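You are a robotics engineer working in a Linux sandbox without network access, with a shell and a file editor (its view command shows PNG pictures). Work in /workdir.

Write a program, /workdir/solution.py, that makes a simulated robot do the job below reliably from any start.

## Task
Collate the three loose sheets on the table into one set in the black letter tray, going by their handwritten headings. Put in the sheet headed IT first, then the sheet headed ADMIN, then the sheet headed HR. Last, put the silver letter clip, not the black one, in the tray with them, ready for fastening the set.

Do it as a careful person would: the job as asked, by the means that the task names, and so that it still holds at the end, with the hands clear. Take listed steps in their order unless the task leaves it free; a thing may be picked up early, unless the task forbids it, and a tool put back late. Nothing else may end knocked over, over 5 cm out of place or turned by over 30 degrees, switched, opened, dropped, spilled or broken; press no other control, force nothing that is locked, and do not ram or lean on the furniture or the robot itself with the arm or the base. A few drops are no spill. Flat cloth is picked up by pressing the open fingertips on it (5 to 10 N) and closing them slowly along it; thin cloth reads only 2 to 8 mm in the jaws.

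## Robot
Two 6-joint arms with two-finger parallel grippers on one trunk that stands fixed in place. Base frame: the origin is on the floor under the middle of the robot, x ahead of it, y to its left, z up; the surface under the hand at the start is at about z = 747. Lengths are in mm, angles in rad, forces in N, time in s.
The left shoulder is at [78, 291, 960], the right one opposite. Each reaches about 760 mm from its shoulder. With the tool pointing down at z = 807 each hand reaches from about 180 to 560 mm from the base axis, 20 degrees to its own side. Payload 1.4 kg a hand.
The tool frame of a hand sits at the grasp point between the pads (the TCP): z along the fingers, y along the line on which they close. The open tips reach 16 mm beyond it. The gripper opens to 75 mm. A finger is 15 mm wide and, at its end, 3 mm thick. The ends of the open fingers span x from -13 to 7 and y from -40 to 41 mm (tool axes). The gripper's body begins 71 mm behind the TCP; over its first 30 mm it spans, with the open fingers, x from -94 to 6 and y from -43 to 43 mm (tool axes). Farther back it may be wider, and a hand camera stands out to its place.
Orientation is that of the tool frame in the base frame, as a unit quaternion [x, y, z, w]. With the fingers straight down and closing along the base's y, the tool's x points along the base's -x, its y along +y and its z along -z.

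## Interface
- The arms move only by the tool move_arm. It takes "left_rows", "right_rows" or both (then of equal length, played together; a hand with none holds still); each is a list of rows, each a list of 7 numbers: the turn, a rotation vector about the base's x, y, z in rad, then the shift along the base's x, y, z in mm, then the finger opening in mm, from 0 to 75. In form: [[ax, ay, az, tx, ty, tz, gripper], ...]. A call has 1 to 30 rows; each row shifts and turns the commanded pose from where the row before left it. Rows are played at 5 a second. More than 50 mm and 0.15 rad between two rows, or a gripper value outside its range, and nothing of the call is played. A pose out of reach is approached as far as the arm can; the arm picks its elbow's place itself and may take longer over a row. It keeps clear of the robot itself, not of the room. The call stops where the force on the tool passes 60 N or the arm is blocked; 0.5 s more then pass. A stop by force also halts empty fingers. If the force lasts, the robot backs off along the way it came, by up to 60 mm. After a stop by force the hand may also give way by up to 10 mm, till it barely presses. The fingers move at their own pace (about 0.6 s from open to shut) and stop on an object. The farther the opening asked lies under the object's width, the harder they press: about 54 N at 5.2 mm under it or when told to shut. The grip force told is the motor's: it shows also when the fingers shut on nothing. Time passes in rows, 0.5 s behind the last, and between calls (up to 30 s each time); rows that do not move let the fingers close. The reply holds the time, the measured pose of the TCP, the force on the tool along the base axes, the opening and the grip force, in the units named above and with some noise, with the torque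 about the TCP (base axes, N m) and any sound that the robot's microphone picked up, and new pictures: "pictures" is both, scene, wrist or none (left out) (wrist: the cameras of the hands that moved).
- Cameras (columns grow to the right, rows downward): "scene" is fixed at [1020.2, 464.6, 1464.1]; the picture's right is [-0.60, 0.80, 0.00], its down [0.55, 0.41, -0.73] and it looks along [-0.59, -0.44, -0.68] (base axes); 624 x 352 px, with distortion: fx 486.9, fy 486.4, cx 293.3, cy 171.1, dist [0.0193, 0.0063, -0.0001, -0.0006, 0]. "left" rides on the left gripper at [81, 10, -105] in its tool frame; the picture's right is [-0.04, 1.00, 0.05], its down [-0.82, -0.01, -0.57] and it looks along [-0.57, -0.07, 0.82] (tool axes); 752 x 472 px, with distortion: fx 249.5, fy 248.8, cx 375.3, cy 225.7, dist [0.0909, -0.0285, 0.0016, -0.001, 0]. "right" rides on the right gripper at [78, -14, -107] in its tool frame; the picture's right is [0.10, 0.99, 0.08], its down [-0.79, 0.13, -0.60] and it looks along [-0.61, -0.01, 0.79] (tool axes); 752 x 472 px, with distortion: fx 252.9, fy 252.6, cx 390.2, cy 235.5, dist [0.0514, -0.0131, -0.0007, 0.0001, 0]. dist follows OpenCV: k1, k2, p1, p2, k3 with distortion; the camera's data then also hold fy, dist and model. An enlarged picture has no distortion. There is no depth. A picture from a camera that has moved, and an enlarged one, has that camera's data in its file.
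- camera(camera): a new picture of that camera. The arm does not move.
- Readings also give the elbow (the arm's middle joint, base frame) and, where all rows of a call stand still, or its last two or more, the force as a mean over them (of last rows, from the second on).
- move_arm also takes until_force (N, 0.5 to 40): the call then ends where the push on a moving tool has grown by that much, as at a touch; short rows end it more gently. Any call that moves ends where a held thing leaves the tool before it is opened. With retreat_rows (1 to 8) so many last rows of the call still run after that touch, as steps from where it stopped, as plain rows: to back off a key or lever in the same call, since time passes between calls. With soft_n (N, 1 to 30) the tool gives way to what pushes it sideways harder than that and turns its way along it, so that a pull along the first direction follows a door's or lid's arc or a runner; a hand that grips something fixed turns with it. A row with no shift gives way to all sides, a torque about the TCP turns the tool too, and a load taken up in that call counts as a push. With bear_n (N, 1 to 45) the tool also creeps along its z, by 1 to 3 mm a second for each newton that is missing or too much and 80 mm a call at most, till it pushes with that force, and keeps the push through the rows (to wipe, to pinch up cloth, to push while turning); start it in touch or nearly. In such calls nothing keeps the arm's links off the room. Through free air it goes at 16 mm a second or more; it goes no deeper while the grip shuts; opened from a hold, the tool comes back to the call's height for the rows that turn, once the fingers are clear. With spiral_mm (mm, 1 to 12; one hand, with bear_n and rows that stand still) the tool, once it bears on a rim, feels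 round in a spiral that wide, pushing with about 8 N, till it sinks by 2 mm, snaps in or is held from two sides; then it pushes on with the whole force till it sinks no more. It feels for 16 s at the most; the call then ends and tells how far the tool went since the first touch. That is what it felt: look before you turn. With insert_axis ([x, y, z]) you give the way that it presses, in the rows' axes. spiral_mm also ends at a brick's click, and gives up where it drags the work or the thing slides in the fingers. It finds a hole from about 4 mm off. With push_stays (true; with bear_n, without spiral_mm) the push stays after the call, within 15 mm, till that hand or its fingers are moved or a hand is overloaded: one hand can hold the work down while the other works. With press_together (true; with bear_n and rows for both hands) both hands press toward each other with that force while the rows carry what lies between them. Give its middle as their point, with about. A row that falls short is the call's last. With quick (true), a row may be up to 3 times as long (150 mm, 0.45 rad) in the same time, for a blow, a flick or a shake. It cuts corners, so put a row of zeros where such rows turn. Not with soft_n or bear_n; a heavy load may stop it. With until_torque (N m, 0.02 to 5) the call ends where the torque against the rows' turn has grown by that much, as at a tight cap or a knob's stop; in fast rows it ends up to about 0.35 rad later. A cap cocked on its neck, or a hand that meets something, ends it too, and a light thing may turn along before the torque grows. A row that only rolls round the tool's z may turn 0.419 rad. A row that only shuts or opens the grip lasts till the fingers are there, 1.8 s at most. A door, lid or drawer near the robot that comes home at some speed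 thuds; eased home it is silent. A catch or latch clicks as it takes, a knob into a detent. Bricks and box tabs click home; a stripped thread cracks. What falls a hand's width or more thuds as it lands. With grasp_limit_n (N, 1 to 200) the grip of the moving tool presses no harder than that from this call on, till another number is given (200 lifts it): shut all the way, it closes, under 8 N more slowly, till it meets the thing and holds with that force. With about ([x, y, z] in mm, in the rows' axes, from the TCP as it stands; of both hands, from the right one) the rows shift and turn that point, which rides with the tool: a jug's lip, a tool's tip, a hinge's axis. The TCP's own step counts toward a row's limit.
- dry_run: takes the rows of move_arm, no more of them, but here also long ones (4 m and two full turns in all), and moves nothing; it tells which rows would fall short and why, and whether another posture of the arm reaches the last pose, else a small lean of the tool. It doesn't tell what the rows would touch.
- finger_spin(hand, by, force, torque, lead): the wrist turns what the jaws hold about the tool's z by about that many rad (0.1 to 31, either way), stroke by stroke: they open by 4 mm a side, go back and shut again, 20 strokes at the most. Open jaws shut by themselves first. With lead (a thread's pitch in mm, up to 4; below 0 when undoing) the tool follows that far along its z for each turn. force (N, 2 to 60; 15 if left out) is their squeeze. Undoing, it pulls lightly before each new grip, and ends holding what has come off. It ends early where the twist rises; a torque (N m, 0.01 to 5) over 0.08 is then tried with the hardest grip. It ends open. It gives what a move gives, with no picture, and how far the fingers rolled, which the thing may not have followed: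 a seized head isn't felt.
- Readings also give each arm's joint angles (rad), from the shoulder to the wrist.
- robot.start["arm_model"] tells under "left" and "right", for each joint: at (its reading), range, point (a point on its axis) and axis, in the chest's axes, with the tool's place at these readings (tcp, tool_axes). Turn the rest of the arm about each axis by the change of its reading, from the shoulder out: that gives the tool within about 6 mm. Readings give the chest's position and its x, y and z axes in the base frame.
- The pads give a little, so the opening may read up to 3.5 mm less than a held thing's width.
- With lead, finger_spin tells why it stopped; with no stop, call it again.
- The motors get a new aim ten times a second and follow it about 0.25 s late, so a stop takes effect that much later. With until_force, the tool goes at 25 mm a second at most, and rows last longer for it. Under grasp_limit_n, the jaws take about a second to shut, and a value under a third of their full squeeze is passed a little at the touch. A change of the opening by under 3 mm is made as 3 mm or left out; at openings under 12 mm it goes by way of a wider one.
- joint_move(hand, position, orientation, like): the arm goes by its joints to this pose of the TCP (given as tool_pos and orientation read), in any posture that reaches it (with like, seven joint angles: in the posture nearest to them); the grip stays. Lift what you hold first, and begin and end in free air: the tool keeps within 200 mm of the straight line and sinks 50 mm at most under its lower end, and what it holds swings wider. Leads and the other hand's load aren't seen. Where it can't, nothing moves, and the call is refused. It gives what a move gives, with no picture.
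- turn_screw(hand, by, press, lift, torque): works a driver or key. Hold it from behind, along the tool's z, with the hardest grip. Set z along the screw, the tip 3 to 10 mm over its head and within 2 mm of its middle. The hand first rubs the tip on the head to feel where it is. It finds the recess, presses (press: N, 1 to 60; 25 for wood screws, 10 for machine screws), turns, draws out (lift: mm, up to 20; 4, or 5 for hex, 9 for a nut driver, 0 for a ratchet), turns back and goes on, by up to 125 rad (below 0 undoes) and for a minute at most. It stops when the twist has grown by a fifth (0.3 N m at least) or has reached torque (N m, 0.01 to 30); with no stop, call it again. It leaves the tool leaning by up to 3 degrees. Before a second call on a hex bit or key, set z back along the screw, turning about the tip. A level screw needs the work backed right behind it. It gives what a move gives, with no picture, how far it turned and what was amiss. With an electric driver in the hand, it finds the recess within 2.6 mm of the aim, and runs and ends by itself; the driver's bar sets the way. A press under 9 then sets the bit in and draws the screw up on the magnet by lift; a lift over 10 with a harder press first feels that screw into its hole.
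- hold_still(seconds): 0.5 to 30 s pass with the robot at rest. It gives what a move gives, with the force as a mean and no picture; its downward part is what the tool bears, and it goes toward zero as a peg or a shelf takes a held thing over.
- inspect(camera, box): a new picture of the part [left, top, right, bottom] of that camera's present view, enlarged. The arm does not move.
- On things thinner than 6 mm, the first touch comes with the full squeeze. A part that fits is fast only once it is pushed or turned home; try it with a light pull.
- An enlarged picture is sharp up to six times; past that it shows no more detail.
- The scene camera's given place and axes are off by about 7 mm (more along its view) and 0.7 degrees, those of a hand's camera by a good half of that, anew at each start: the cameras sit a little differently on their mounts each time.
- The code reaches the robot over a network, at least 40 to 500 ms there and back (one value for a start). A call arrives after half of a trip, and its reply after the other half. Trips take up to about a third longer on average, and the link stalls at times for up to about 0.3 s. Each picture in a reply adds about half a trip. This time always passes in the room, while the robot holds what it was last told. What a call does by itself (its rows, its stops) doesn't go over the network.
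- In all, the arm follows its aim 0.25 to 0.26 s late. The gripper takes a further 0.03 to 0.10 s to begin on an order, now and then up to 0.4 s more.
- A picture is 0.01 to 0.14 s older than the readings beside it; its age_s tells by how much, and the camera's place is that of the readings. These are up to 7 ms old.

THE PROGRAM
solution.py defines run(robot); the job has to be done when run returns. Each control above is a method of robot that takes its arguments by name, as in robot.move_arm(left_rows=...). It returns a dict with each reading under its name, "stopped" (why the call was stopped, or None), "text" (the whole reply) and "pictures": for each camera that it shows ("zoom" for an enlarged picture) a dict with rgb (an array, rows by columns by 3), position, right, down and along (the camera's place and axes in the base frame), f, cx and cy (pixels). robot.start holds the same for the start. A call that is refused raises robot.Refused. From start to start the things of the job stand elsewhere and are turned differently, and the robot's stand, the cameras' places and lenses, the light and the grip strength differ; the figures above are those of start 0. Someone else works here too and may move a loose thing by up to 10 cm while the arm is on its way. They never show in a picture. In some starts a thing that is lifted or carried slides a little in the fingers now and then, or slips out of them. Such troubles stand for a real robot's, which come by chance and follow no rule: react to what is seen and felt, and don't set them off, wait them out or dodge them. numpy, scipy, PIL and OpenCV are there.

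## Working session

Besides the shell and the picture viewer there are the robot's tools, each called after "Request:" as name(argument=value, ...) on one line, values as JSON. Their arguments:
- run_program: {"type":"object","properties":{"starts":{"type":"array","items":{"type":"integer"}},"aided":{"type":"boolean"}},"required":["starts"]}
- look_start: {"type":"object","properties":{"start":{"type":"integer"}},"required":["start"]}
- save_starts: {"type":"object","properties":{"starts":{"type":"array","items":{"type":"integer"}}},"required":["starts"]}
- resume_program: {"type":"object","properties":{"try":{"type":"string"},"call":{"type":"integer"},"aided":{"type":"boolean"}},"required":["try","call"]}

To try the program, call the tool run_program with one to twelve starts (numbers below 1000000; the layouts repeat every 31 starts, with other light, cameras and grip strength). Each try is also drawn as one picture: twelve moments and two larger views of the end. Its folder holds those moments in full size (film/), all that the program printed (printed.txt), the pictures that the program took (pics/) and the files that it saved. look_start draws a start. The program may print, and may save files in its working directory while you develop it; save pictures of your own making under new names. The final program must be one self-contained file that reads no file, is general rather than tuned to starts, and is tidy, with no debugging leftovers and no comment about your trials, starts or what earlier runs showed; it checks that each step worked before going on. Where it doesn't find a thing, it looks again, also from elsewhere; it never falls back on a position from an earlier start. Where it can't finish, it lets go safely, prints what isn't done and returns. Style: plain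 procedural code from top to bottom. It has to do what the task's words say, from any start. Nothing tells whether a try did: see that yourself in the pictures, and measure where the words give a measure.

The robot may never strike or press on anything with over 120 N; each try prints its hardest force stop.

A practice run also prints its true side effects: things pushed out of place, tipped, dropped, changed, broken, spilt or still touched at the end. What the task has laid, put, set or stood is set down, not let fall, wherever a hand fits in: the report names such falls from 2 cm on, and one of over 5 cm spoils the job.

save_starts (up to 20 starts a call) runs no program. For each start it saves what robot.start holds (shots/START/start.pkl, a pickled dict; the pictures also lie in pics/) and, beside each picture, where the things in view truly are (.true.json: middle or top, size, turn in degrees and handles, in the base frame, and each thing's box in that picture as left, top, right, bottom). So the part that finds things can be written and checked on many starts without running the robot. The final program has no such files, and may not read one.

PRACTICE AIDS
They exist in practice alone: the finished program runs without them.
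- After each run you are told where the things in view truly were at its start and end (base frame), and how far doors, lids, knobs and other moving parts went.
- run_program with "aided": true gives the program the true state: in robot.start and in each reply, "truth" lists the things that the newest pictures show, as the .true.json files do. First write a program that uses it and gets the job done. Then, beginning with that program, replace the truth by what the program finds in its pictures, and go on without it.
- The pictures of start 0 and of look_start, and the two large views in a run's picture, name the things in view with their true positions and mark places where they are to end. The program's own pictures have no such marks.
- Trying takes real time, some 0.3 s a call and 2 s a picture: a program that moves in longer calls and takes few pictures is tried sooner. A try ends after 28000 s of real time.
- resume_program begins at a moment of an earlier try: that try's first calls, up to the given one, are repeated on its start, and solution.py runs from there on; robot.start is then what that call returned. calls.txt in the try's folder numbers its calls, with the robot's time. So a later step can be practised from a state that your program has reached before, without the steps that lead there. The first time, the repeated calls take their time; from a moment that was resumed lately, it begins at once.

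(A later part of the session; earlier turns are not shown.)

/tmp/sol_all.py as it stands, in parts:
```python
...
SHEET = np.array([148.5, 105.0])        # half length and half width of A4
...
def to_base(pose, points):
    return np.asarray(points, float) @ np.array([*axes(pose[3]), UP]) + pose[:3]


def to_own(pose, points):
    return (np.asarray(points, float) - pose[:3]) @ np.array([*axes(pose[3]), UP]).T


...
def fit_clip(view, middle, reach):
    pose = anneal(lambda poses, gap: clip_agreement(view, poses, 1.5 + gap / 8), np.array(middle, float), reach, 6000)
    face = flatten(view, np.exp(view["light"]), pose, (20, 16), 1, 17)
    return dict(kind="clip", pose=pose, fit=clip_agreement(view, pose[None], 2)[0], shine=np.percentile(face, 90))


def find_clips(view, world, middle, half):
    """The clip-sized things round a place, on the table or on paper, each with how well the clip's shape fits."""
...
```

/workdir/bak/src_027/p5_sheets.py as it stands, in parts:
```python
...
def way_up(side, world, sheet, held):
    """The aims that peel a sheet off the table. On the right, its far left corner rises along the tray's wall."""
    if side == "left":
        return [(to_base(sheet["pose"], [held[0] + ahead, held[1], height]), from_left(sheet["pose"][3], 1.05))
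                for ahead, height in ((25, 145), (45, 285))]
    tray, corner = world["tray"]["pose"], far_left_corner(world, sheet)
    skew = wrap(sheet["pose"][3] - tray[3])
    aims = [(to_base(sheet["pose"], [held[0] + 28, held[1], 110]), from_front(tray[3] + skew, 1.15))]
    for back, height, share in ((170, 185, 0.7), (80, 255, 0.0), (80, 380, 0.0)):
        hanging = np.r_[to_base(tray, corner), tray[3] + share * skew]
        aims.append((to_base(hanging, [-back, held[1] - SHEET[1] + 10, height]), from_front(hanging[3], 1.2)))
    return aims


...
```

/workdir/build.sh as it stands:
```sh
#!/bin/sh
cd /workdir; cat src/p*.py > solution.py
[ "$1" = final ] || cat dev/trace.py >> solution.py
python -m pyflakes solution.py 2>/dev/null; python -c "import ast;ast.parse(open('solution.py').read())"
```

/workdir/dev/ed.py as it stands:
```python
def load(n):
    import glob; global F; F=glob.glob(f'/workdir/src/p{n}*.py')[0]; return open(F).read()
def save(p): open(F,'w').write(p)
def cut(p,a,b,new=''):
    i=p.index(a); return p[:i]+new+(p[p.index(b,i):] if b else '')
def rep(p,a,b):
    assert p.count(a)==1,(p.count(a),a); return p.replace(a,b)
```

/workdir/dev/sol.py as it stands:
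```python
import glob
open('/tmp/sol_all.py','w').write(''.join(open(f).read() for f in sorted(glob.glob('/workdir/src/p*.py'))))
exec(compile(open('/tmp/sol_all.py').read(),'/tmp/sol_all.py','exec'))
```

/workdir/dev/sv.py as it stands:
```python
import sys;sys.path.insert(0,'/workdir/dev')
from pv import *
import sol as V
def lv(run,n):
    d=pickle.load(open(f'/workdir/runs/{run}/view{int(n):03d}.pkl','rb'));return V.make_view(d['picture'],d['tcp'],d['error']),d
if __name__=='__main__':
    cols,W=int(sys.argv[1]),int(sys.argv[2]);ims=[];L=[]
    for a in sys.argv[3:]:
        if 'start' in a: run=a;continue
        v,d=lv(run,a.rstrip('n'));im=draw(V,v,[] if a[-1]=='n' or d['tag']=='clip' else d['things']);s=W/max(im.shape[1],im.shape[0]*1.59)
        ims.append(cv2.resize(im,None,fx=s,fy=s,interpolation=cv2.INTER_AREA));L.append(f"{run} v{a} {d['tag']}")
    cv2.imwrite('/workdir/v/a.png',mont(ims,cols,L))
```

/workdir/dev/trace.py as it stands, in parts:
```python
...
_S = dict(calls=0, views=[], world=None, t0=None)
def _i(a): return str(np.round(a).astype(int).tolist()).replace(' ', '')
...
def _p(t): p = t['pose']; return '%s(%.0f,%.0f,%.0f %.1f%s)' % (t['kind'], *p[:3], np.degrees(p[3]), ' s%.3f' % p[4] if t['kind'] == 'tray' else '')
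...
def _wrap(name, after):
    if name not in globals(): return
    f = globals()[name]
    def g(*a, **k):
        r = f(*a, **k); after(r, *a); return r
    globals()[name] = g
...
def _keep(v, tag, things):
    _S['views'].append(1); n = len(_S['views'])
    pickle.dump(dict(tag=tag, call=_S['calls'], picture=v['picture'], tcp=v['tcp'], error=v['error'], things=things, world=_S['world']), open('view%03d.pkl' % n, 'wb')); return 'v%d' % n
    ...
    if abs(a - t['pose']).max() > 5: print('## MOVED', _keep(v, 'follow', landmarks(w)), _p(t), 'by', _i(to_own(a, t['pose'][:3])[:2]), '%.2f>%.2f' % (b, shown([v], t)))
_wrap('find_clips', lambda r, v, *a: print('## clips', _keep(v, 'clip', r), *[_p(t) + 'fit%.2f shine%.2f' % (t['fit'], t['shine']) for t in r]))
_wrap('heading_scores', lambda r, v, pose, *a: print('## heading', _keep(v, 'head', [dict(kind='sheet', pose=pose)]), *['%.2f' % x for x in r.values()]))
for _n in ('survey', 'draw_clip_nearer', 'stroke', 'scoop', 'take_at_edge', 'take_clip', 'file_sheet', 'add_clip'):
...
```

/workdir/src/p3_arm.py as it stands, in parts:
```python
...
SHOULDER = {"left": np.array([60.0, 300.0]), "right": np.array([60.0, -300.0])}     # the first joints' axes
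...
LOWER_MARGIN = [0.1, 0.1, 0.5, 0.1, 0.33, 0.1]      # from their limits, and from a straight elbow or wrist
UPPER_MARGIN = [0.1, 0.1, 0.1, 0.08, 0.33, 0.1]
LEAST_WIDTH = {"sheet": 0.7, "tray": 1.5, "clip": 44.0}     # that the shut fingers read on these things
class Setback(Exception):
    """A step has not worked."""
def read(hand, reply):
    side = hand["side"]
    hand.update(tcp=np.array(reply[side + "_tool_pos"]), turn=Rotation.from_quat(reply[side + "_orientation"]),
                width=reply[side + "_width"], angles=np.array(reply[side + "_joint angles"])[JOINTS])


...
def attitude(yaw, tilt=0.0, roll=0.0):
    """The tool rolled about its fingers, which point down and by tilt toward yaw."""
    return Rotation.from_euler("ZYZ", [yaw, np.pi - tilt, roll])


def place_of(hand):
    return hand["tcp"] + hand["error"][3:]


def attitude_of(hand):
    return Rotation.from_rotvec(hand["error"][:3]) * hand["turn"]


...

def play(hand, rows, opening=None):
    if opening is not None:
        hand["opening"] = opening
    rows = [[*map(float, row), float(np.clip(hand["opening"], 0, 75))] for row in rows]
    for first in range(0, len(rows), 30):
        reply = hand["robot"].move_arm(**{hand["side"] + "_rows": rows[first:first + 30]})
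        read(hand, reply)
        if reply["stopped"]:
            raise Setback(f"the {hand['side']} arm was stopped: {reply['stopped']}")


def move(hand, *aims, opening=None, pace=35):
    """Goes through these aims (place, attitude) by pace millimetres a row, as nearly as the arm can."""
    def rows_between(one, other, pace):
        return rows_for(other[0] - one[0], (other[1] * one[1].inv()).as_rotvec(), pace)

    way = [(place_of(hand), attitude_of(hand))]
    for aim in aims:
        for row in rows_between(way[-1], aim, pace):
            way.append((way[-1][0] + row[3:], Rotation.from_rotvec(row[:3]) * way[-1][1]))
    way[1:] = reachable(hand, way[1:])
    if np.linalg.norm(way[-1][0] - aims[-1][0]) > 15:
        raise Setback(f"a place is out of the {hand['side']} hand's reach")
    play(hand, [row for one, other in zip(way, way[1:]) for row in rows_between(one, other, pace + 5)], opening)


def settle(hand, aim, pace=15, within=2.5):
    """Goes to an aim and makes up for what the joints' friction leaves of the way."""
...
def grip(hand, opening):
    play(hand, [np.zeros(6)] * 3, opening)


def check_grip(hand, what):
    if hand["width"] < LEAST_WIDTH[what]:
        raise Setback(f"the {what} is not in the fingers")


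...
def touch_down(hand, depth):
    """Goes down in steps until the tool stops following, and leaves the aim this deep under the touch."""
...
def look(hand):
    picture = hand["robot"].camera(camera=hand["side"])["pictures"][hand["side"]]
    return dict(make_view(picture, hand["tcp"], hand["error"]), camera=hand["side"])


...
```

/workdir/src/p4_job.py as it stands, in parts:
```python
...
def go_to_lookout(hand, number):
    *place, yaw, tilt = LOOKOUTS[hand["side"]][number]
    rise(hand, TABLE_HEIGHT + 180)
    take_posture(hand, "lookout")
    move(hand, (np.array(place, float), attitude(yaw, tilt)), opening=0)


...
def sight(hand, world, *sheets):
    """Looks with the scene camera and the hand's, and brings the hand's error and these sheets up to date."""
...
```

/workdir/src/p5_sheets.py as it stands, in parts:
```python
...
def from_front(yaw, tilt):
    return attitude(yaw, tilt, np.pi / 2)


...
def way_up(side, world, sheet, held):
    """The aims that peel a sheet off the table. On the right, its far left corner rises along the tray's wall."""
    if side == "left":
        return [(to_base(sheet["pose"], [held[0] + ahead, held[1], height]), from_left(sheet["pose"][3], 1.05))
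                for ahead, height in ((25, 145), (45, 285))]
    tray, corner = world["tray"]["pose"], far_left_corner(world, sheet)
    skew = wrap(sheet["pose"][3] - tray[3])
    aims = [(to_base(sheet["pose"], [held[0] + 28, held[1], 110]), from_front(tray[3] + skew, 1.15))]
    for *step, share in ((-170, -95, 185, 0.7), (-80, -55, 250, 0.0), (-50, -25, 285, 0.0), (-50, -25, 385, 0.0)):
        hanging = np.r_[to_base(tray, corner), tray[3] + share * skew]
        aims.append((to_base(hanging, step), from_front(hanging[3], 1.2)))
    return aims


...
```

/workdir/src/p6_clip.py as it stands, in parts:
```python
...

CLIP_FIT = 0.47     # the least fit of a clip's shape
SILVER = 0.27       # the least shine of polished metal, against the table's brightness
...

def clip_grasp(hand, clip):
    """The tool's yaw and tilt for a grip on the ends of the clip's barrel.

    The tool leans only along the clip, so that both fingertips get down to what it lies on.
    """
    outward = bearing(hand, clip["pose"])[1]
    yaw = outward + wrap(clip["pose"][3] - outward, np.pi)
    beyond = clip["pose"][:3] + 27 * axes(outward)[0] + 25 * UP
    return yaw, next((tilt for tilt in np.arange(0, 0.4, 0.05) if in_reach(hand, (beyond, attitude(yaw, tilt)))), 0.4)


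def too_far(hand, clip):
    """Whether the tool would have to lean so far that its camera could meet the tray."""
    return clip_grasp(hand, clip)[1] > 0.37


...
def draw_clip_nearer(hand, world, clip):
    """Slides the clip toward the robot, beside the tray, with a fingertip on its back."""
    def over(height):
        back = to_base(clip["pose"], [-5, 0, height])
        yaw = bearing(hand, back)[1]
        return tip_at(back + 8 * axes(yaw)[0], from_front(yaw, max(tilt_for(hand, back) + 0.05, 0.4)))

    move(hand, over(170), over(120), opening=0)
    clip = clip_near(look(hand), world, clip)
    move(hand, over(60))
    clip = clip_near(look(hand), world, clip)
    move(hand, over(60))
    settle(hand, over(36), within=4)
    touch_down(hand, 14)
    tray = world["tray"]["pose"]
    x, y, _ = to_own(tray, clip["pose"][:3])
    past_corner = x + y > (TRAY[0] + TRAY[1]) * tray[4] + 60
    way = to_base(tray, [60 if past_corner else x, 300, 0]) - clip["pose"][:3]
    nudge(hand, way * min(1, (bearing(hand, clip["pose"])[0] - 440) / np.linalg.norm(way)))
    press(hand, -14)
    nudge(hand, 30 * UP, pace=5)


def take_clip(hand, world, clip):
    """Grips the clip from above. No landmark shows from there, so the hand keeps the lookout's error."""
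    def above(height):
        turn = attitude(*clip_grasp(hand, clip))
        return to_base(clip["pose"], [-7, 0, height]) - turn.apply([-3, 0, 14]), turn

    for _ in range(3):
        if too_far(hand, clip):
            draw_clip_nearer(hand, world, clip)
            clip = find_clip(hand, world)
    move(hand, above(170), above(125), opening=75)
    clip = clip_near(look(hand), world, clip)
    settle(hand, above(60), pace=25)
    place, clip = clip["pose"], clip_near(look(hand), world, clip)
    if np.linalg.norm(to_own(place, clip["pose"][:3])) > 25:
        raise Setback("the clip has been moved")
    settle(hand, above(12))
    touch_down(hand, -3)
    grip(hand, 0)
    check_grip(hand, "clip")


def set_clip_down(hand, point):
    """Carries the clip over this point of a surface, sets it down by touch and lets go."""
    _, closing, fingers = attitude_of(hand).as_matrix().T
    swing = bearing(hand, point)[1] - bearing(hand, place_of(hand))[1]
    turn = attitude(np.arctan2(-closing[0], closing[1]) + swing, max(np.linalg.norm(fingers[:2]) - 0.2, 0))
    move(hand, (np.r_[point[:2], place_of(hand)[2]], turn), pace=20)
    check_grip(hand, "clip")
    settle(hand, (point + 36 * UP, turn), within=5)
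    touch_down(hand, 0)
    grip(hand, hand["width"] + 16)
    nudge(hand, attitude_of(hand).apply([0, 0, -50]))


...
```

```bash
cd /workdir; python - <<'E'
import sys;sys.path.insert(0,'dev')
from ed import *
p=load(5)
p=rep(p,'''    for *step, share in ((-170, -95, 185, 0.7), (-80, -55, 250, 0.0), (-50, -25, 285, 0.0), (-50, -25, 385, 0.0)):
        hanging = np.r_[to_base(tray, corner), tray[3] + share * skew]
        aims.append((to_base(hanging, step), from_front(hanging[3], 1.2)))
''','''    for back, height, share in ((170, 185, 0.7), (80, 255, 0.0), (80, 380, 0.0)):
        hanging = np.r_[to_base(tray, corner), tray[3] + share * skew]
        aims.append((to_base(hanging, [-back, held[1] - SHEET[1] + 10, height]), from_front(hanging[3], 1.2)))
''')
save(p)
p=load(3)
p=rep(p,'UPPER_MARGIN = [0.1, 0.1, 0.1, 0.08,','UPPER_MARGIN = [0.1, 0.1, 0.1, 0.12,')
p=rep(p,'''def play(hand, rows, opening=None):
''','''def play(hand, rows, opening=None):
    """Plays these rows, and tells whether they were all in reach."""
''')
p=rep(p,'''{reply['stopped']}")
''','''{reply['stopped']}")
        if "out of reach" in reply["text"]:
            return False
    return True
''')
p=rep(p,'''    play(hand, [row for one, other in zip(way, way[1:]) for row in rows_between(one, other, pace + 5)], opening)
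''','''    for _ in range(3):
        if play(hand, [row for one, other in zip(way, way[1:]) for row in rows_between(one, other, pace + 5)], opening):
            return
        passed = np.argmin([np.linalg.norm(place - place_of(hand)) for place, _ in way[:-1]])
        way[:passed + 1] = [(place_of(hand), attitude_of(hand))]
    if np.linalg.norm(way[-1][0] - place_of(hand)) > 60:
        raise Setback(f"the {hand['side']} arm does not get any farther")
''')
save(p)
E
cat > dev/t_conf.py <<'E'
import sys;sys.path.insert(0,'/workdir/dev')
from sv import *
import glob,re,ast
from multiprocessing import Pool
def one(f):
    run=f.split('/')[-2];L=open(f).read().splitlines();o=[]
    T=[np.array(ast.literal_eval(l[l.rindex('(['):])[0]) for l in L if l.startswith('## TRUE') and '([' in l]+[np.array([495,175,0])]*('028_start66'==run)
    for l in [l for l in L if re.match(r'## \d+ (add|find)_clip l',l)]:
        s,_=lv(run,l.split()[4][1:]);v,d=lv(run,l.split()[5][1:]);w=d['world']
        a,b=(V.find_clips(x,w,V.SHOULDER['left']+[400,-30],400) for x in (s,v))
        tr=lambda c:min(np.linalg.norm(c['pose'][:2]-t[:2]) for t in T)
        o.append((run[:3]+run[9:].rjust(3),l.split()[4],[(tr(c),c['fit'],c['shine'],*c['pose'][:2]) for c in a],[(tr(c),c['fit'],c['shine'],min([999]+[np.linalg.norm(c['pose'][:2]-x['pose'][:2]) for x in a])) for c in b]))
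    return o
with Pool(8) as P: R=sum(P.map(one,sorted(glob.glob(f'/workdir/runs/0{sys.argv[1]}_*/log.txt')+glob.glob('/workdir/runs/03*/log.txt'))),[])
pickle.dump(R,open('/tmp/conf.pkl','wb'))
print(len(R),'views; scene misses',[r[:2] for r in R if not any(c[0]<50 for c in r[2])])
print('hand misses',[r[:2] for r in R if not any(c[0]<60 for c in r[3])])
np.set_printoptions(precision=2,suppress=True,linewidth=200)
S=np.array([c for r in R for c in r[2]]);H=np.array([c for r in R for c in r[3]]);q=[0,5,50,95,100]
for n,X in (('scene true',S[S[:,0]<50]),('scene false',S[S[:,0]>=50]),('hand true',H[H[:,0]<60]),('hand false',H[H[:,0]>=60])): print(n,len(X),*np.percentile(X,q,axis=0).T)
E
export OMP_NUM_THREADS=1; python dev/t_conf.py '2[789]'
```

```text
146 views; scene misses [('029 83', 'v67')]
hand misses [('027 23', 'v8'), ('029 23', 'v8'), ('029 66', 'v66'), ('029 66', 'v69'), ('029 81', 'v73'), ('030 66', 'v58'), ('030 66', 'v66'), ('030 66', 'v83'), ('030 66', 'v86'), ('030 66', 'v97')]
scene true 145 [ 0.17  1.72  7.2  28.57 42.9 ] [0.3  0.41 0.49 0.67 0.75] [0.28 0.32 0.57 1.9  2.32] [362.83 419.26 491.71 597.64 638.47] [  8.7   59.41 370.81 478.6  556.9 ]
scene false 12 [ 69.49 207.2  421.61 549.94 550.18] [0.03 0.04 0.06 0.32 0.48] [0.   0.   0.9  1.19 1.29] [ 65.01  68.57  89.28 856.23 857.62] [-113.83 -104.58  584.89  673.43  674.24]
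hand true 136 [ 0.31  1.44  7.77 20.42 47.45] [0.34 0.42 0.56 0.67 0.72] [0.35 0.44 0.63 1.25 1.62] [ 0.26  2.    6.85 23.07 50.74]
hand false 29 [ 62.15  79.15 176.98 423.56 488.72] [0.04 0.25 0.32 0.44 0.53] [0.23 0.26 0.36 0.84 0.93] [ 49.2   75.36 339.08 506.24 667.11]
```

```bash
cd /workdir && python - <<'E'
import sys;sys.path.insert(0,'dev')
from ed import *
p=load(6)
p=cut(p,'CLIP_FIT =','def clip_grasp','''CLIP_FIT = 0.4      # the least fit of a clip's shape in a hand's view
SILVER = 0.27       # the least shine of polished metal, against the table's brightness


def find_clip(hand, world):
    """The silver clip. The scene camera shows where to look; without it, the shape has to be beyond doubt."""
    for number in (2, 0, 1):
        go_to_lookout(hand, number)
        scene, view = sight(hand, world)
        things = [thing for source, least in ((scene, 0.25), (view, 0.56))
                  for thing in find_clips(source, world, SHOULDER[hand["side"]] + [400, 0], 370) if thing["fit"] > least]
        clips = [fit_clip(view, thing["pose"], [25, 25, 0, np.pi, 0]) for thing in things]
        clips = [clip for clip in clips if clip["fit"] > CLIP_FIT and clip["shine"] > SILVER]
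        if clips:
            return max(clips, key=lambda clip: clip["fit"] + 0.3 * clip["shine"])
    raise Setback("the silver clip is not to be seen")


def clip_near(hand, world, clip):
    """The clip as the hand over it sees it. There it may mirror the black gripper, so only its shape counts."""
    view = look(hand)
    clips = [fit_clip(view, clip["pose"], [20, 20, 0, 0.3, 0]), *find_clips(view, world, clip["pose"], 150)]
    found = max(clips, key=lambda found: found["fit"] - np.linalg.norm(found["pose"][:2] - clip["pose"][:2]) / 1000)
    if found["fit"] < CLIP_FIT or np.linalg.norm(found["pose"][:2] - clip["pose"][:2]) > 45:
        raise Setback("the clip is no longer where it was seen")
    return found


''')
p=p.replace('clip_near(look(hand), world, clip)','clip_near(hand, world, clip)')
p=cut(p,'def take_clip','def set_clip_down','''def take_clip(hand, world, clip):
    """Grips the clip from above. The wrist has play, so the hand looks again until it stands right over the clip."""
    def above(height, turn):
        return to_base(clip["pose"], [-7, 0, height]) - turn.apply([-3, 0, 14]), turn

    for _ in range(3):
        if too_far(hand, clip):
            draw_clip_nearer(hand, world, clip)
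            clip = find_clip(hand, world)
    for heights in ((170, 125), (75,)):
        turn = attitude(*clip_grasp(hand, clip))
        move(hand, *(above(height, turn) for height in heights), opening=75)
        clip = clip_near(hand, world, clip)
    for _ in range(4):
        settle(hand, above(40, attitude_of(hand)))
        clip = clip_near(hand, world, clip)
        if np.linalg.norm((above(40, attitude_of(hand))[0] - place_of(hand))[:2]) < 5:
            break
    settle(hand, above(12, attitude_of(hand)))
    touch_down(hand, -3)
    grip(hand, 0)
    check_grip(hand, "clip")


''')
save(p)
p=open('dev/trace.py').read()
p=cut(p,"_wrap('find_clips'","_wrap('heading_scores'","""_wrap('find_clips', lambda r, v, *a: _S.update(last=_keep(v, 'clip', r)))
for _n in ('find_clip', 'clip_near'): _wrap(_n, lambda t, h, *a, n=_n: print('## clips', n, _S['last'], _p(t), 'fit%.2f shine%.2f' % (t['fit'], t['shine']), 'hand', _i(to_own(t['pose'], place_of(h) + attitude_of(h).apply([-3, 0, 14])))))
""")
open('dev/trace.py','w').write(p)
E
./build.sh; sed -n '/^def add_clip/,/^# ---/p' src/p6_clip.py
```

```text
def add_clip(hands, world):
    hand, tray = hands["left"], world["tray"]["pose"]
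    stand_aside(hands["right"])
    clip = find_clip(hand, world)
    if depth_in_tray(world, clip) > 0 and (depth_in_tray(world, clip) < 60 or too_far(hand, clip)):
        print("The clip has fallen into the tray where the fingers cannot take it again.")
        return
    take_clip(hand, world, clip)
    rise(hand, tray[2] + TRAY[2] * tray[4] + 65)
    watch(hand["robot"], world)
    set_clip_down(hand, to_base(tray, [-40, 20, 6]))
    if depth_in_tray(world, find_clip(hand, world)) < 0:
        raise Setback("the clip does not lie in the tray")


# ---------------------------------------------------------------- the job
```

Request:
run_program(starts=[77,66,74,28,106,107,103,112], aided=true)

```text
start 77: the program ran to its end; ended at 504 s after 311 calls; force stops 0; side effects: none; picture: runs/031_start77/film.png
truly, at the start (base frame, mm): document middle [286.0, 274.0, 741.0], its own corners [[105.0, 281.0, 742.0], [219.0, 105.0, 742.0], [468.0, 267.0, 745.0], [353.0, 443.0, 746.0]], 100% lying open; tray top [509.0, 122.0, 744.0], turned -41.0 degrees; document middle [728.0, -40.0, 741.0], its own corners [[582.0, -148.0, 742.0], [781.0, -214.0, 740.0], [875.0, 68.0, 741.0], [676.0, 133.0, 746.0]], 100% lying open; document middle [780.0, 9.0, 740.0], its own corners [[620.0, -77.0, 740.0], [808.0, -171.0, 742.0], [940.0, 95.0, 743.0], [753.0, 189.0, 744.0]], 100% lying open; letter clip middle [554.0, 477.0, 748.0], turned 35.0 degrees; letter tray middle [509.0, 122.0, 774.0], turned -41.0 degrees; silver clip jaw middle [558.0, 472.0, 753.0], turned to -0.0 degrees (shut 0.0, open 30.0)
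truly, at the end (base frame, mm): document middle [516.0, 120.0, 745.0], its own corners [[338.0, 80.0, 745.0], [494.0, -60.0, 746.0], [693.0, 161.0, 748.0], [537.0, 300.0, 750.0]], 100% lying open; tray top [499.0, 117.0, 744.0], turned -44.0 degrees; document middle [495.0, 107.0, 746.0], its own corners [[315.0, 76.0, 746.0], [464.0, -73.0, 744.0], [674.0, 137.0, 746.0], [526.0, 285.0, 752.0]], 100% lying open; document middle [508.0, 121.0, 747.0], its own corners [[328.0, 90.0, 746.0], [477.0, -58.0, 747.0], [687.0, 152.0, 750.0], [538.0, 300.0, 755.0]], 100% lying open; letter clip middle [462.0, 97.0, 753.0], turned -8.0 degrees; letter tray middle [499.0, 117.0, 774.0], turned -44.0 degrees; silver clip jaw middle [461.0, 90.0, 758.0], turned to -0.0 degrees (shut 0.0, open 30.0)
truly, parts that move: silver clip jaw turns from 0 (shut) to 30 (open) degrees: -0 at the start, -0 to -0 on the way, -0 at the end

start 66: the program ran to its end; ended at 583 s after 322 calls; force stops 0; side effects: in tray was pushed out of place; picture: runs/031_start66/film.png
truly, at the start (base frame, mm): document middle [268.0, 273.0, 761.0], its own corners [[87.0, 287.0, 762.0], [194.0, 107.0, 762.0], [450.0, 259.0, 760.0], [342.0, 439.0, 766.0]], 100% lying open; tray top [485.0, 110.0, 764.0], turned -43.0 degrees; document middle [694.0, -61.0, 761.0], its own corners [[543.0, -162.0, 762.0], [739.0, -237.0, 760.0], [845.0, 40.0, 761.0], [649.0, 115.0, 764.0]], 100% lying open; document middle [751.0, -17.0, 760.0], its own corners [[586.0, -95.0, 760.0], [769.0, -198.0, 762.0], [915.0, 61.0, 763.0], [732.0, 164.0, 764.0]], 100% lying open; letter clip middle [571.0, 375.0, 768.0], turned -116.0 degrees; letter tray middle [485.0, 110.0, 791.0], turned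 -43.0 degrees; silver clip jaw middle [565.0, 378.0, 773.0], turned to -0.0 degrees (shut 0.0, open 30.0)
truly, at the end (base frame, mm): document middle [438.0, 81.0, 764.0], its own corners [[271.0, 9.0, 765.0], [451.0, -101.0, 764.0], [605.0, 153.0, 764.0], [426.0, 262.0, 770.0]], 100% lying open; tray top [439.0, 68.0, 764.0], turned -31.0 degrees; document middle [442.0, 58.0, 765.0], its own corners [[275.0, -13.0, 766.0], [454.0, -124.0, 764.0], [610.0, 129.0, 764.0], [431.0, 239.0, 767.0]], 100% lying open; document middle [440.0, 71.0, 765.0], its own corners [[274.0, -3.0, 766.0], [454.0, -111.0, 767.0], [606.0, 145.0, 767.0], [426.0, 251.0, 772.0]], 100% lying open; letter clip middle [425.0, 31.0, 773.0], turned -162.0 degrees; letter tray middle [439.0, 68.0, 791.0], turned -31.0 degrees; silver clip jaw middle [423.0, 38.0, 778.0], turned to -0.0 degrees (shut 0.0, open 30.0)
truly, parts that move: silver clip jaw turns from 0 (shut) to 30 (open) degrees: -0 at the start, -0 to -0 on the way, -0 at the end; punch lever turns from 0 (shut) to 30 (open) degrees: -0 at the start, -0 to -0 on the way, -0 at the end; clear key slides from 0 (shut) to 2 (open) mm: -0 at the start, -0 to -0 on the way, -0 at the end; one key slides from 0 (shut) to 2 (open) mm: -0 at the start, -0 to -0 on the way, -0 at the end; zero key slides from 0 (shut) to 2 (open) mm: -0 at the start, -0 to -0 on the way, -0 at the end; ink pad lid turns from 0 (shut) to 180 (open) degrees: -0 at the start, -0 to -0 on the way, -0 at the end

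start 74: the program ran to its end; ended at 518 s after 293 calls; force stops 0; side effects: none; picture: runs/031_start74/film.png
truly, at the start (base frame, mm): document middle [256.0, 269.0, 754.0], its own corners [[75.0, 288.0, 755.0], [178.0, 105.0, 756.0], [437.0, 251.0, 759.0], [334.0, 433.0, 760.0]], 100% lying open; tray top [464.0, 99.0, 758.0], turned -45.0 degrees; document middle [671.0, -75.0, 754.0], its own corners [[519.0, -174.0, 755.0], [714.0, -251.0, 754.0], [823.0, 25.0, 754.0], [628.0, 102.0, 760.0]], 100% lying open; document middle [726.0, -34.0, 754.0], its own corners [[560.0, -108.0, 754.0], [741.0, -215.0, 755.0], [892.0, 41.0, 757.0], [712.0, 147.0, 757.0]], 100% lying open; letter clip middle [442.0, 461.0, 761.0], turned 106.0 degrees; letter tray middle [464.0, 99.0, 789.0], turned -45.0 degrees; silver clip jaw middle [449.0, 463.0, 766.0], turned to -0.0 degrees (shut 0.0, open 30.0)
truly, at the end (base frame, mm): document middle [464.0, 99.0, 759.0], its own corners [[287.0, 57.0, 759.0], [444.0, -82.0, 760.0], [641.0, 141.0, 758.0], [483.0, 277.0, 774.0]], 100% lying open; tray top [471.0, 97.0, 758.0], turned -43.0 degrees; document middle [473.0, 88.0, 759.0], its own corners [[294.0, 57.0, 759.0], [442.0, -91.0, 762.0], [652.0, 119.0, 758.0], [503.0, 266.0, 769.0]], 100% lying open; document middle [471.0, 92.0, 760.0], its own corners [[293.0, 56.0, 760.0], [446.0, -87.0, 763.0], [649.0, 129.0, 762.0], [496.0, 271.0, 772.0]], 100% lying open; letter clip middle [431.0, 96.0, 767.0], turned 57.0 degrees; silver clip jaw middle [437.0, 92.0, 772.0], turned to -0.0 degrees (shut 0.0, open 30.0); letter tray middle [471.0, 97.0, 789.0], turned -43.0 degrees
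truly, parts that move: silver clip jaw turns from 0 (shut) to 30 (open) degrees: -0 at the start, -0 to -0 on the way, -0 at the end; punch lever turns from 0 (shut) to 30 (open) degrees: -0 at the start, -0 to -0 on the way, -0 at the end; clear key slides from 0 (shut) to 2 (open) mm: -0 at the start, -0 to -0 on the way, -0 at the end; one key slides from 0 (shut) to 2 (open) mm: -0 at the start, -0 to -0 on the way, -0 at the end; zero key slides from 0 (shut) to 2 (open) mm: -0 at the start, -0 to -0 on the way, -0 at the end

start 28: the program ran to its end; ended at 527 s after 326 calls; force stops 0; side effects: none; picture: runs/031_start28/film.png
truly, at the start (base frame, mm): document middle [267.0, 287.0, 746.0], its own corners [[85.0, 300.0, 747.0], [194.0, 121.0, 748.0], [448.0, 274.0, 746.0], [340.0, 453.0, 752.0]], 100% lying open; tray top [485.0, 125.0, 750.0], turned -43.0 degrees; document middle [697.0, -35.0, 746.0], its own corners [[540.0, -127.0, 747.0], [731.0, -213.0, 746.0], [853.0, 58.0, 746.0], [662.0, 143.0, 750.0]], 100% lying open; document middle [751.0, -1.0, 746.0], its own corners [[587.0, -79.0, 746.0], [770.0, -181.0, 748.0], [914.0, 78.0, 749.0], [731.0, 180.0, 749.0]], 100% lying open; letter clip middle [549.0, 477.0, 753.0], turned 76.0 degrees; letter tray middle [485.0, 125.0, 778.0], turned -43.0 degrees; silver clip jaw middle [556.0, 476.0, 758.0], turned to -0.0 degrees (shut 0.0, open 30.0)
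truly, at the end (base frame, mm): document middle [470.0, 128.0, 750.0], its own corners [[291.0, 96.0, 751.0], [440.0, -51.0, 750.0], [649.0, 161.0, 750.0], [499.0, 308.0, 754.0]], 100% lying open; tray top [485.0, 124.0, 750.0], turned -43.0 degrees; document middle [493.0, 130.0, 750.0], its own corners [[314.0, 99.0, 751.0], [463.0, -49.0, 750.0], [672.0, 162.0, 750.0], [523.0, 309.0, 751.0]], 100% lying open; document middle [486.0, 125.0, 751.0], its own corners [[307.0, 92.0, 752.0], [457.0, -55.0, 752.0], [665.0, 157.0, 753.0], [515.0, 304.0, 754.0]], 100% lying open; letter clip middle [443.0, 106.0, 758.0], turned 15.0 degrees; letter tray middle [485.0, 124.0, 778.0], turned -43.0 degrees; silver clip jaw middle [445.0, 99.0, 763.0], turned to -0.0 degrees (shut 0.0, open 30.0)
truly, parts that move: silver clip jaw turns from 0 (shut) to 30 (open) degrees: -0 at the start, -0 to 0.3 on the way, -0 at the end; punch lever turns from 0 (shut) to 30 (open) degrees: -0 at the start, -0 to -0 on the way, -0 at the end; clear key slides from 0 (shut) to 2 (open) mm: -0 at the start, -0 to -0 on the way, -0 at the end; one key slides from 0 (shut) to 2 (open) mm: -0 at the start, -0 to -0 on the way, -0 at the end; zero key slides from 0 (shut) to 2 (open) mm: -0 at the start, -0 to -0 on the way, -0 at the end

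start 106: the program ran to its end; ended at 476 s after 268 calls; force stops 0; side effects: none; picture: runs/031_start106/film.png
truly, at the start (base frame, mm): document middle [290.0, 302.0, 754.0], its own corners [[109.0, 319.0, 756.0], [213.0, 137.0, 756.0], [471.0, 284.0, 754.0], [367.0, 466.0, 760.0]], 100% lying open; tray top [504.0, 134.0, 758.0], turned -44.0 degrees; document middle [711.0, -40.0, 755.0], its own corners [[557.0, -137.0, 755.0], [751.0, -218.0, 754.0], [866.0, 56.0, 755.0], [672.0, 137.0, 754.0]], 100% lying open; document middle [767.0, 3.0, 754.0], its own corners [[602.0, -72.0, 754.0], [783.0, -178.0, 756.0], [933.0, 79.0, 757.0], [752.0, 184.0, 758.0]], 100% lying open; letter clip middle [536.0, 541.0, 762.0], turned 164.0 degrees; letter tray middle [504.0, 134.0, 784.0], turned -44.0 degrees
truly, at the end (base frame, mm): document middle [508.0, 130.0, 758.0], its own corners [[330.0, 97.0, 759.0], [480.0, -50.0, 758.0], [687.0, 163.0, 758.0], [537.0, 309.0, 763.0]], 100% lying open; tray top [504.0, 134.0, 758.0], turned -44.0 degrees; document middle [507.0, 130.0, 759.0], its own corners [[327.0, 99.0, 759.0], [476.0, -50.0, 758.0], [686.0, 160.0, 758.0], [538.0, 309.0, 763.0]], 100% lying open; document middle [502.0, 132.0, 759.0], its own corners [[323.0, 100.0, 760.0], [473.0, -47.0, 760.0], [681.0, 165.0, 761.0], [531.0, 311.0, 767.0]], 100% lying open; letter clip middle [467.0, 125.0, 766.0], turned 115.0 degrees; silver clip jaw middle [473.0, 128.0, 771.0], turned to -0.0 degrees (shut 0.0, open 30.0); letter tray middle [504.0, 134.0, 784.0], turned -44.0 degrees
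truly, parts that move: silver clip jaw turns from 0 (shut) to 30 (open) degrees: -0 at the start, -0 to -0 on the way, -0 at the end; punch lever turns from 0 (shut) to 30 (open) degrees: -0 at the start, -0 to -0 on the way, -0 at the end; clear key slides from 0 (shut) to 2 (open) mm: -0 at the start, -0 to -0 on the way, -0 at the end; one key slides from 0 (shut) to 2 (open) mm: -0 at the start, -0 to -0 on the way, -0 at the end; zero key slides from 0 (shut) to 2 (open) mm: -0 at the start, -0 to -0 on the way, -0 at the end

start 107: the program ran to its end; ended at 624 s after 332 calls; force stops 0; side effects: none; picture: runs/031_start107/film.png
truly, at the start (base frame, mm): document middle [297.0, 263.0, 754.0], its own corners [[117.0, 291.0, 755.0], [210.0, 103.0, 756.0], [476.0, 235.0, 758.0], [383.0, 423.0, 759.0]], 100% lying open; tray top [501.0, 84.0, 758.0], turned -48.0 degrees; document middle [693.0, -102.0, 754.0], its own corners [[531.0, -186.0, 755.0], [718.0, -282.0, 753.0], [854.0, -17.0, 754.0], [667.0, 77.0, 767.0]], 100% lying open; document middle [756.0, -63.0, 754.0], its own corners [[587.0, -128.0, 754.0], [761.0, -244.0, 755.0], [926.0, 3.0, 757.0], [751.0, 119.0, 757.0]], 100% lying open; letter clip middle [549.0, 386.0, 761.0], turned -179.0 degrees; letter tray middle [501.0, 84.0, 788.0], turned -48.0 degrees; silver clip jaw middle [549.0, 393.0, 766.0], turned to -0.0 degrees (shut 0.0, open 30.0)
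truly, at the end (base frame, mm): document middle [498.0, 87.0, 758.0], its own corners [[317.0, 71.0, 759.0], [452.0, -89.0, 759.0], [679.0, 103.0, 758.0], [543.0, 263.0, 760.0]], 100% lying open; tray top [500.0, 81.0, 758.0], turned -48.0 degrees; document middle [506.0, 82.0, 758.0], its own corners [[326.0, 54.0, 759.0], [472.0, -97.0, 758.0], [685.0, 109.0, 758.0], [540.0, 260.0, 760.0]], 100% lying open; document middle [506.0, 83.0, 759.0], its own corners [[325.0, 63.0, 760.0], [465.0, -94.0, 761.0], [686.0, 104.0, 761.0], [547.0, 260.0, 763.0]], 100% lying open; letter clip middle [450.0, 69.0, 766.0], turned 153.0 degrees; silver clip jaw middle [453.0, 75.0, 771.0], turned to -0.0 degrees (shut 0.0, open 30.0); letter tray middle [500.0, 81.0, 788.0], turned -48.0 degrees
truly, parts that move: silver clip jaw turns from 0 (shut) to 30 (open) degrees: -0 at the start, -0 to -0 on the way, -0 at the end; punch lever turns from 0 (shut) to 30 (open) degrees: -0 at the start, -0 to -0 on the way, -0 at the end; clear key slides from 0 (shut) to 2 (open) mm: -0 at the start, -0 to -0 on the way, -0 at the end; one key slides from 0 (shut) to 2 (open) mm: -0 at the start, -0 to -0 on the way, -0 at the end; zero key slides from 0 (shut) to 2 (open) mm: -0 at the start, -0 to -0 on the way, -0 at the end

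start 103: the program ran to its end; ended at 426 s after 256 calls; force stops 0; side effects: none; picture: runs/031_start103/film.png
truly, at the start (base frame, mm): document middle [340.0, 202.0, 753.0], its own corners [[163.0, 243.0, 754.0], [243.0, 49.0, 755.0], [518.0, 161.0, 752.0], [438.0, 355.0, 758.0]], 100% lying open; tray top [531.0, 8.0, 756.0], turned -52.0 degrees; document middle [713.0, -189.0, 753.0], its own corners [[549.0, -267.0, 754.0], [732.0, -369.0, 752.0], [877.0, -111.0, 753.0], [694.0, -8.0, 757.0]], 100% lying open; document middle [774.0, -156.0, 753.0], its own corners [[600.0, -209.0, 752.0], [766.0, -338.0, 754.0], [948.0, -104.0, 755.0], [783.0, 25.0, 756.0]], 100% lying open; letter clip middle [537.0, 319.0, 760.0], turned -75.0 degrees; silver clip jaw middle [530.0, 317.0, 765.0], turned to -0.0 degrees (shut 0.0, open 30.0); letter tray middle [531.0, 8.0, 785.0], turned -52.0 degrees
truly, at the end (base frame, mm): document middle [523.0, 7.0, 756.0], its own corners [[341.0, -2.0, 758.0], [471.0, -167.0, 757.0], [704.0, 16.0, 756.0], [574.0, 181.0, 759.0]], 100% lying open; tray top [531.0, 8.0, 756.0], turned -52.0 degrees; document middle [533.0, 7.0, 757.0], its own corners [[351.0, 3.0, 758.0], [476.0, -166.0, 757.0], [715.0, 10.0, 757.0], [590.0, 179.0, 758.0]], 100% lying open; document middle [530.0, 14.0, 758.0], its own corners [[349.0, 8.0, 759.0], [476.0, -159.0, 759.0], [712.0, 21.0, 760.0], [585.0, 188.0, 762.0]], 100% lying open; letter clip middle [492.0, 16.0, 765.0], turned -110.0 degrees
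truly, parts that move: silver clip jaw turns from 0 (shut) to 30 (open) degrees: -0 at the start, -0 to -0 on the way, -0 at the end; punch lever turns from 0 (shut) to 30 (open) degrees: -0 at the start, -0 to -0 on the way, -0 at the end; clear key slides from 0 (shut) to 2 (open) mm: -0 at the start, -0 to -0 on the way, -0 at the end; one key slides from 0 (shut) to 2 (open) mm: -0 at the start, -0 to -0 on the way, -0 at the end; zero key slides from 0 (shut) to 2 (open) mm: -0 at the start, -0 to -0 on the way, -0 at the end

start 112: the program ran to its end; ended at 755 s after 460 calls; force stops 0; side effects: in tray was pushed out of place; picture: runs/031_start112/film.png
truly, at the start (base frame, mm): document middle [328.0, 214.0, 752.0], its own corners [[150.0, 250.0, 753.0], [235.0, 58.0, 754.0], [506.0, 178.0, 756.0], [421.0, 370.0, 758.0]], 100% lying open; tray top [524.0, 28.0, 756.0], turned -50.0 degrees; document middle [710.0, -160.0, 753.0], its own corners [[546.0, -237.0, 753.0], [728.0, -341.0, 752.0], [875.0, -83.0, 752.0], [693.0, 18.0, 767.0]], 100% lying open; document middle [774.0, -128.0, 752.0], its own corners [[602.0, -187.0, 752.0], [772.0, -309.0, 754.0], [946.0, -69.0, 755.0], [775.0, 54.0, 755.0]], 100% lying open; letter clip middle [637.0, 373.0, 759.0], turned 162.0 degrees; letter tray middle [524.0, 28.0, 786.0], turned -50.0 degrees
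truly, at the end (base frame, mm): document middle [307.0, 168.0, 757.0], its own corners [[180.0, 38.0, 757.0], [388.0, 4.0, 756.0], [434.0, 298.0, 756.0], [227.0, 330.0, 765.0]], 100% lying open; tray top [316.0, 156.0, 756.0], turned -7.0 degrees; document middle [320.0, 178.0, 757.0], its own corners [[201.0, 41.0, 757.0], [410.0, 20.0, 756.0], [440.0, 315.0, 756.0], [236.0, 325.0, 783.0]], 100% lying open; document middle [315.0, 156.0, 758.0], its own corners [[199.0, 17.0, 759.0], [409.0, 0.0, 758.0], [431.0, 296.0, 759.0], [223.0, 312.0, 767.0]], 100% lying open; letter clip middle [301.0, 109.0, 768.0], turned -137.0 degrees; letter tray middle [316.0, 156.0, 786.0], turned -7.0 degrees; silver clip jaw middle [303.0, 106.0, 760.0], turned to -0.0 degrees (shut 0.0, open 30.0)
truly, parts that move: silver clip jaw turns from 0 (shut) to 30 (open) degrees: -0 at the start, -0 to -0 on the way, -0 at the end; punch lever turns from 0 (shut) to 30 (open) degrees: -0 at the start, -0 to -0 on the way, -0 at the end; one key slides from 0 (shut) to 2 (open) mm: -0 at the start, -0 to -0 on the way, -0 at the end
```

```bash
cd /workdir; ls; ls dev; ls runs | tail -20; wc -l src/*
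```

```text
bak
build.sh
dev
pics
runs
shots
solution.py
src
start0
v
camfit.py
cheat.py
d11.py
ed.py
exp1.py
exp2.py
exp3.py
exp4.py
geo.py
heads.py
kin.py
lg.sh
lib0.py
m2.py
masks.py
mont.py
pv.py
rep.py
sol.py
sv.py
t_clipview.py
t_conf.py
t_droop.py
t_err.py
t_filed.py
t_flat.py
t_follow.py
t_head.py
t_head2.py
t_intray.py
t_level.py
t_reach.py
t_survey.py
t_tray.py
tab.py
tr.sh
trace.py
029_start81
029_start82
029_start83
030_start66
030_start74
030_start77
030_start82
030_start84
030_start86
030_start87
030_start88
030_start89
031_start103
031_start106
031_start107
031_start112
031_start28
031_start66
031_start74
031_start77
  220 src/p1_vision.py
  185 src/p2_find.py
  210 src/p3_arm.py
  131 src/p4_job.py
  221 src/p5_sheets.py
  195 src/p6_clip.py
 1162 total
```

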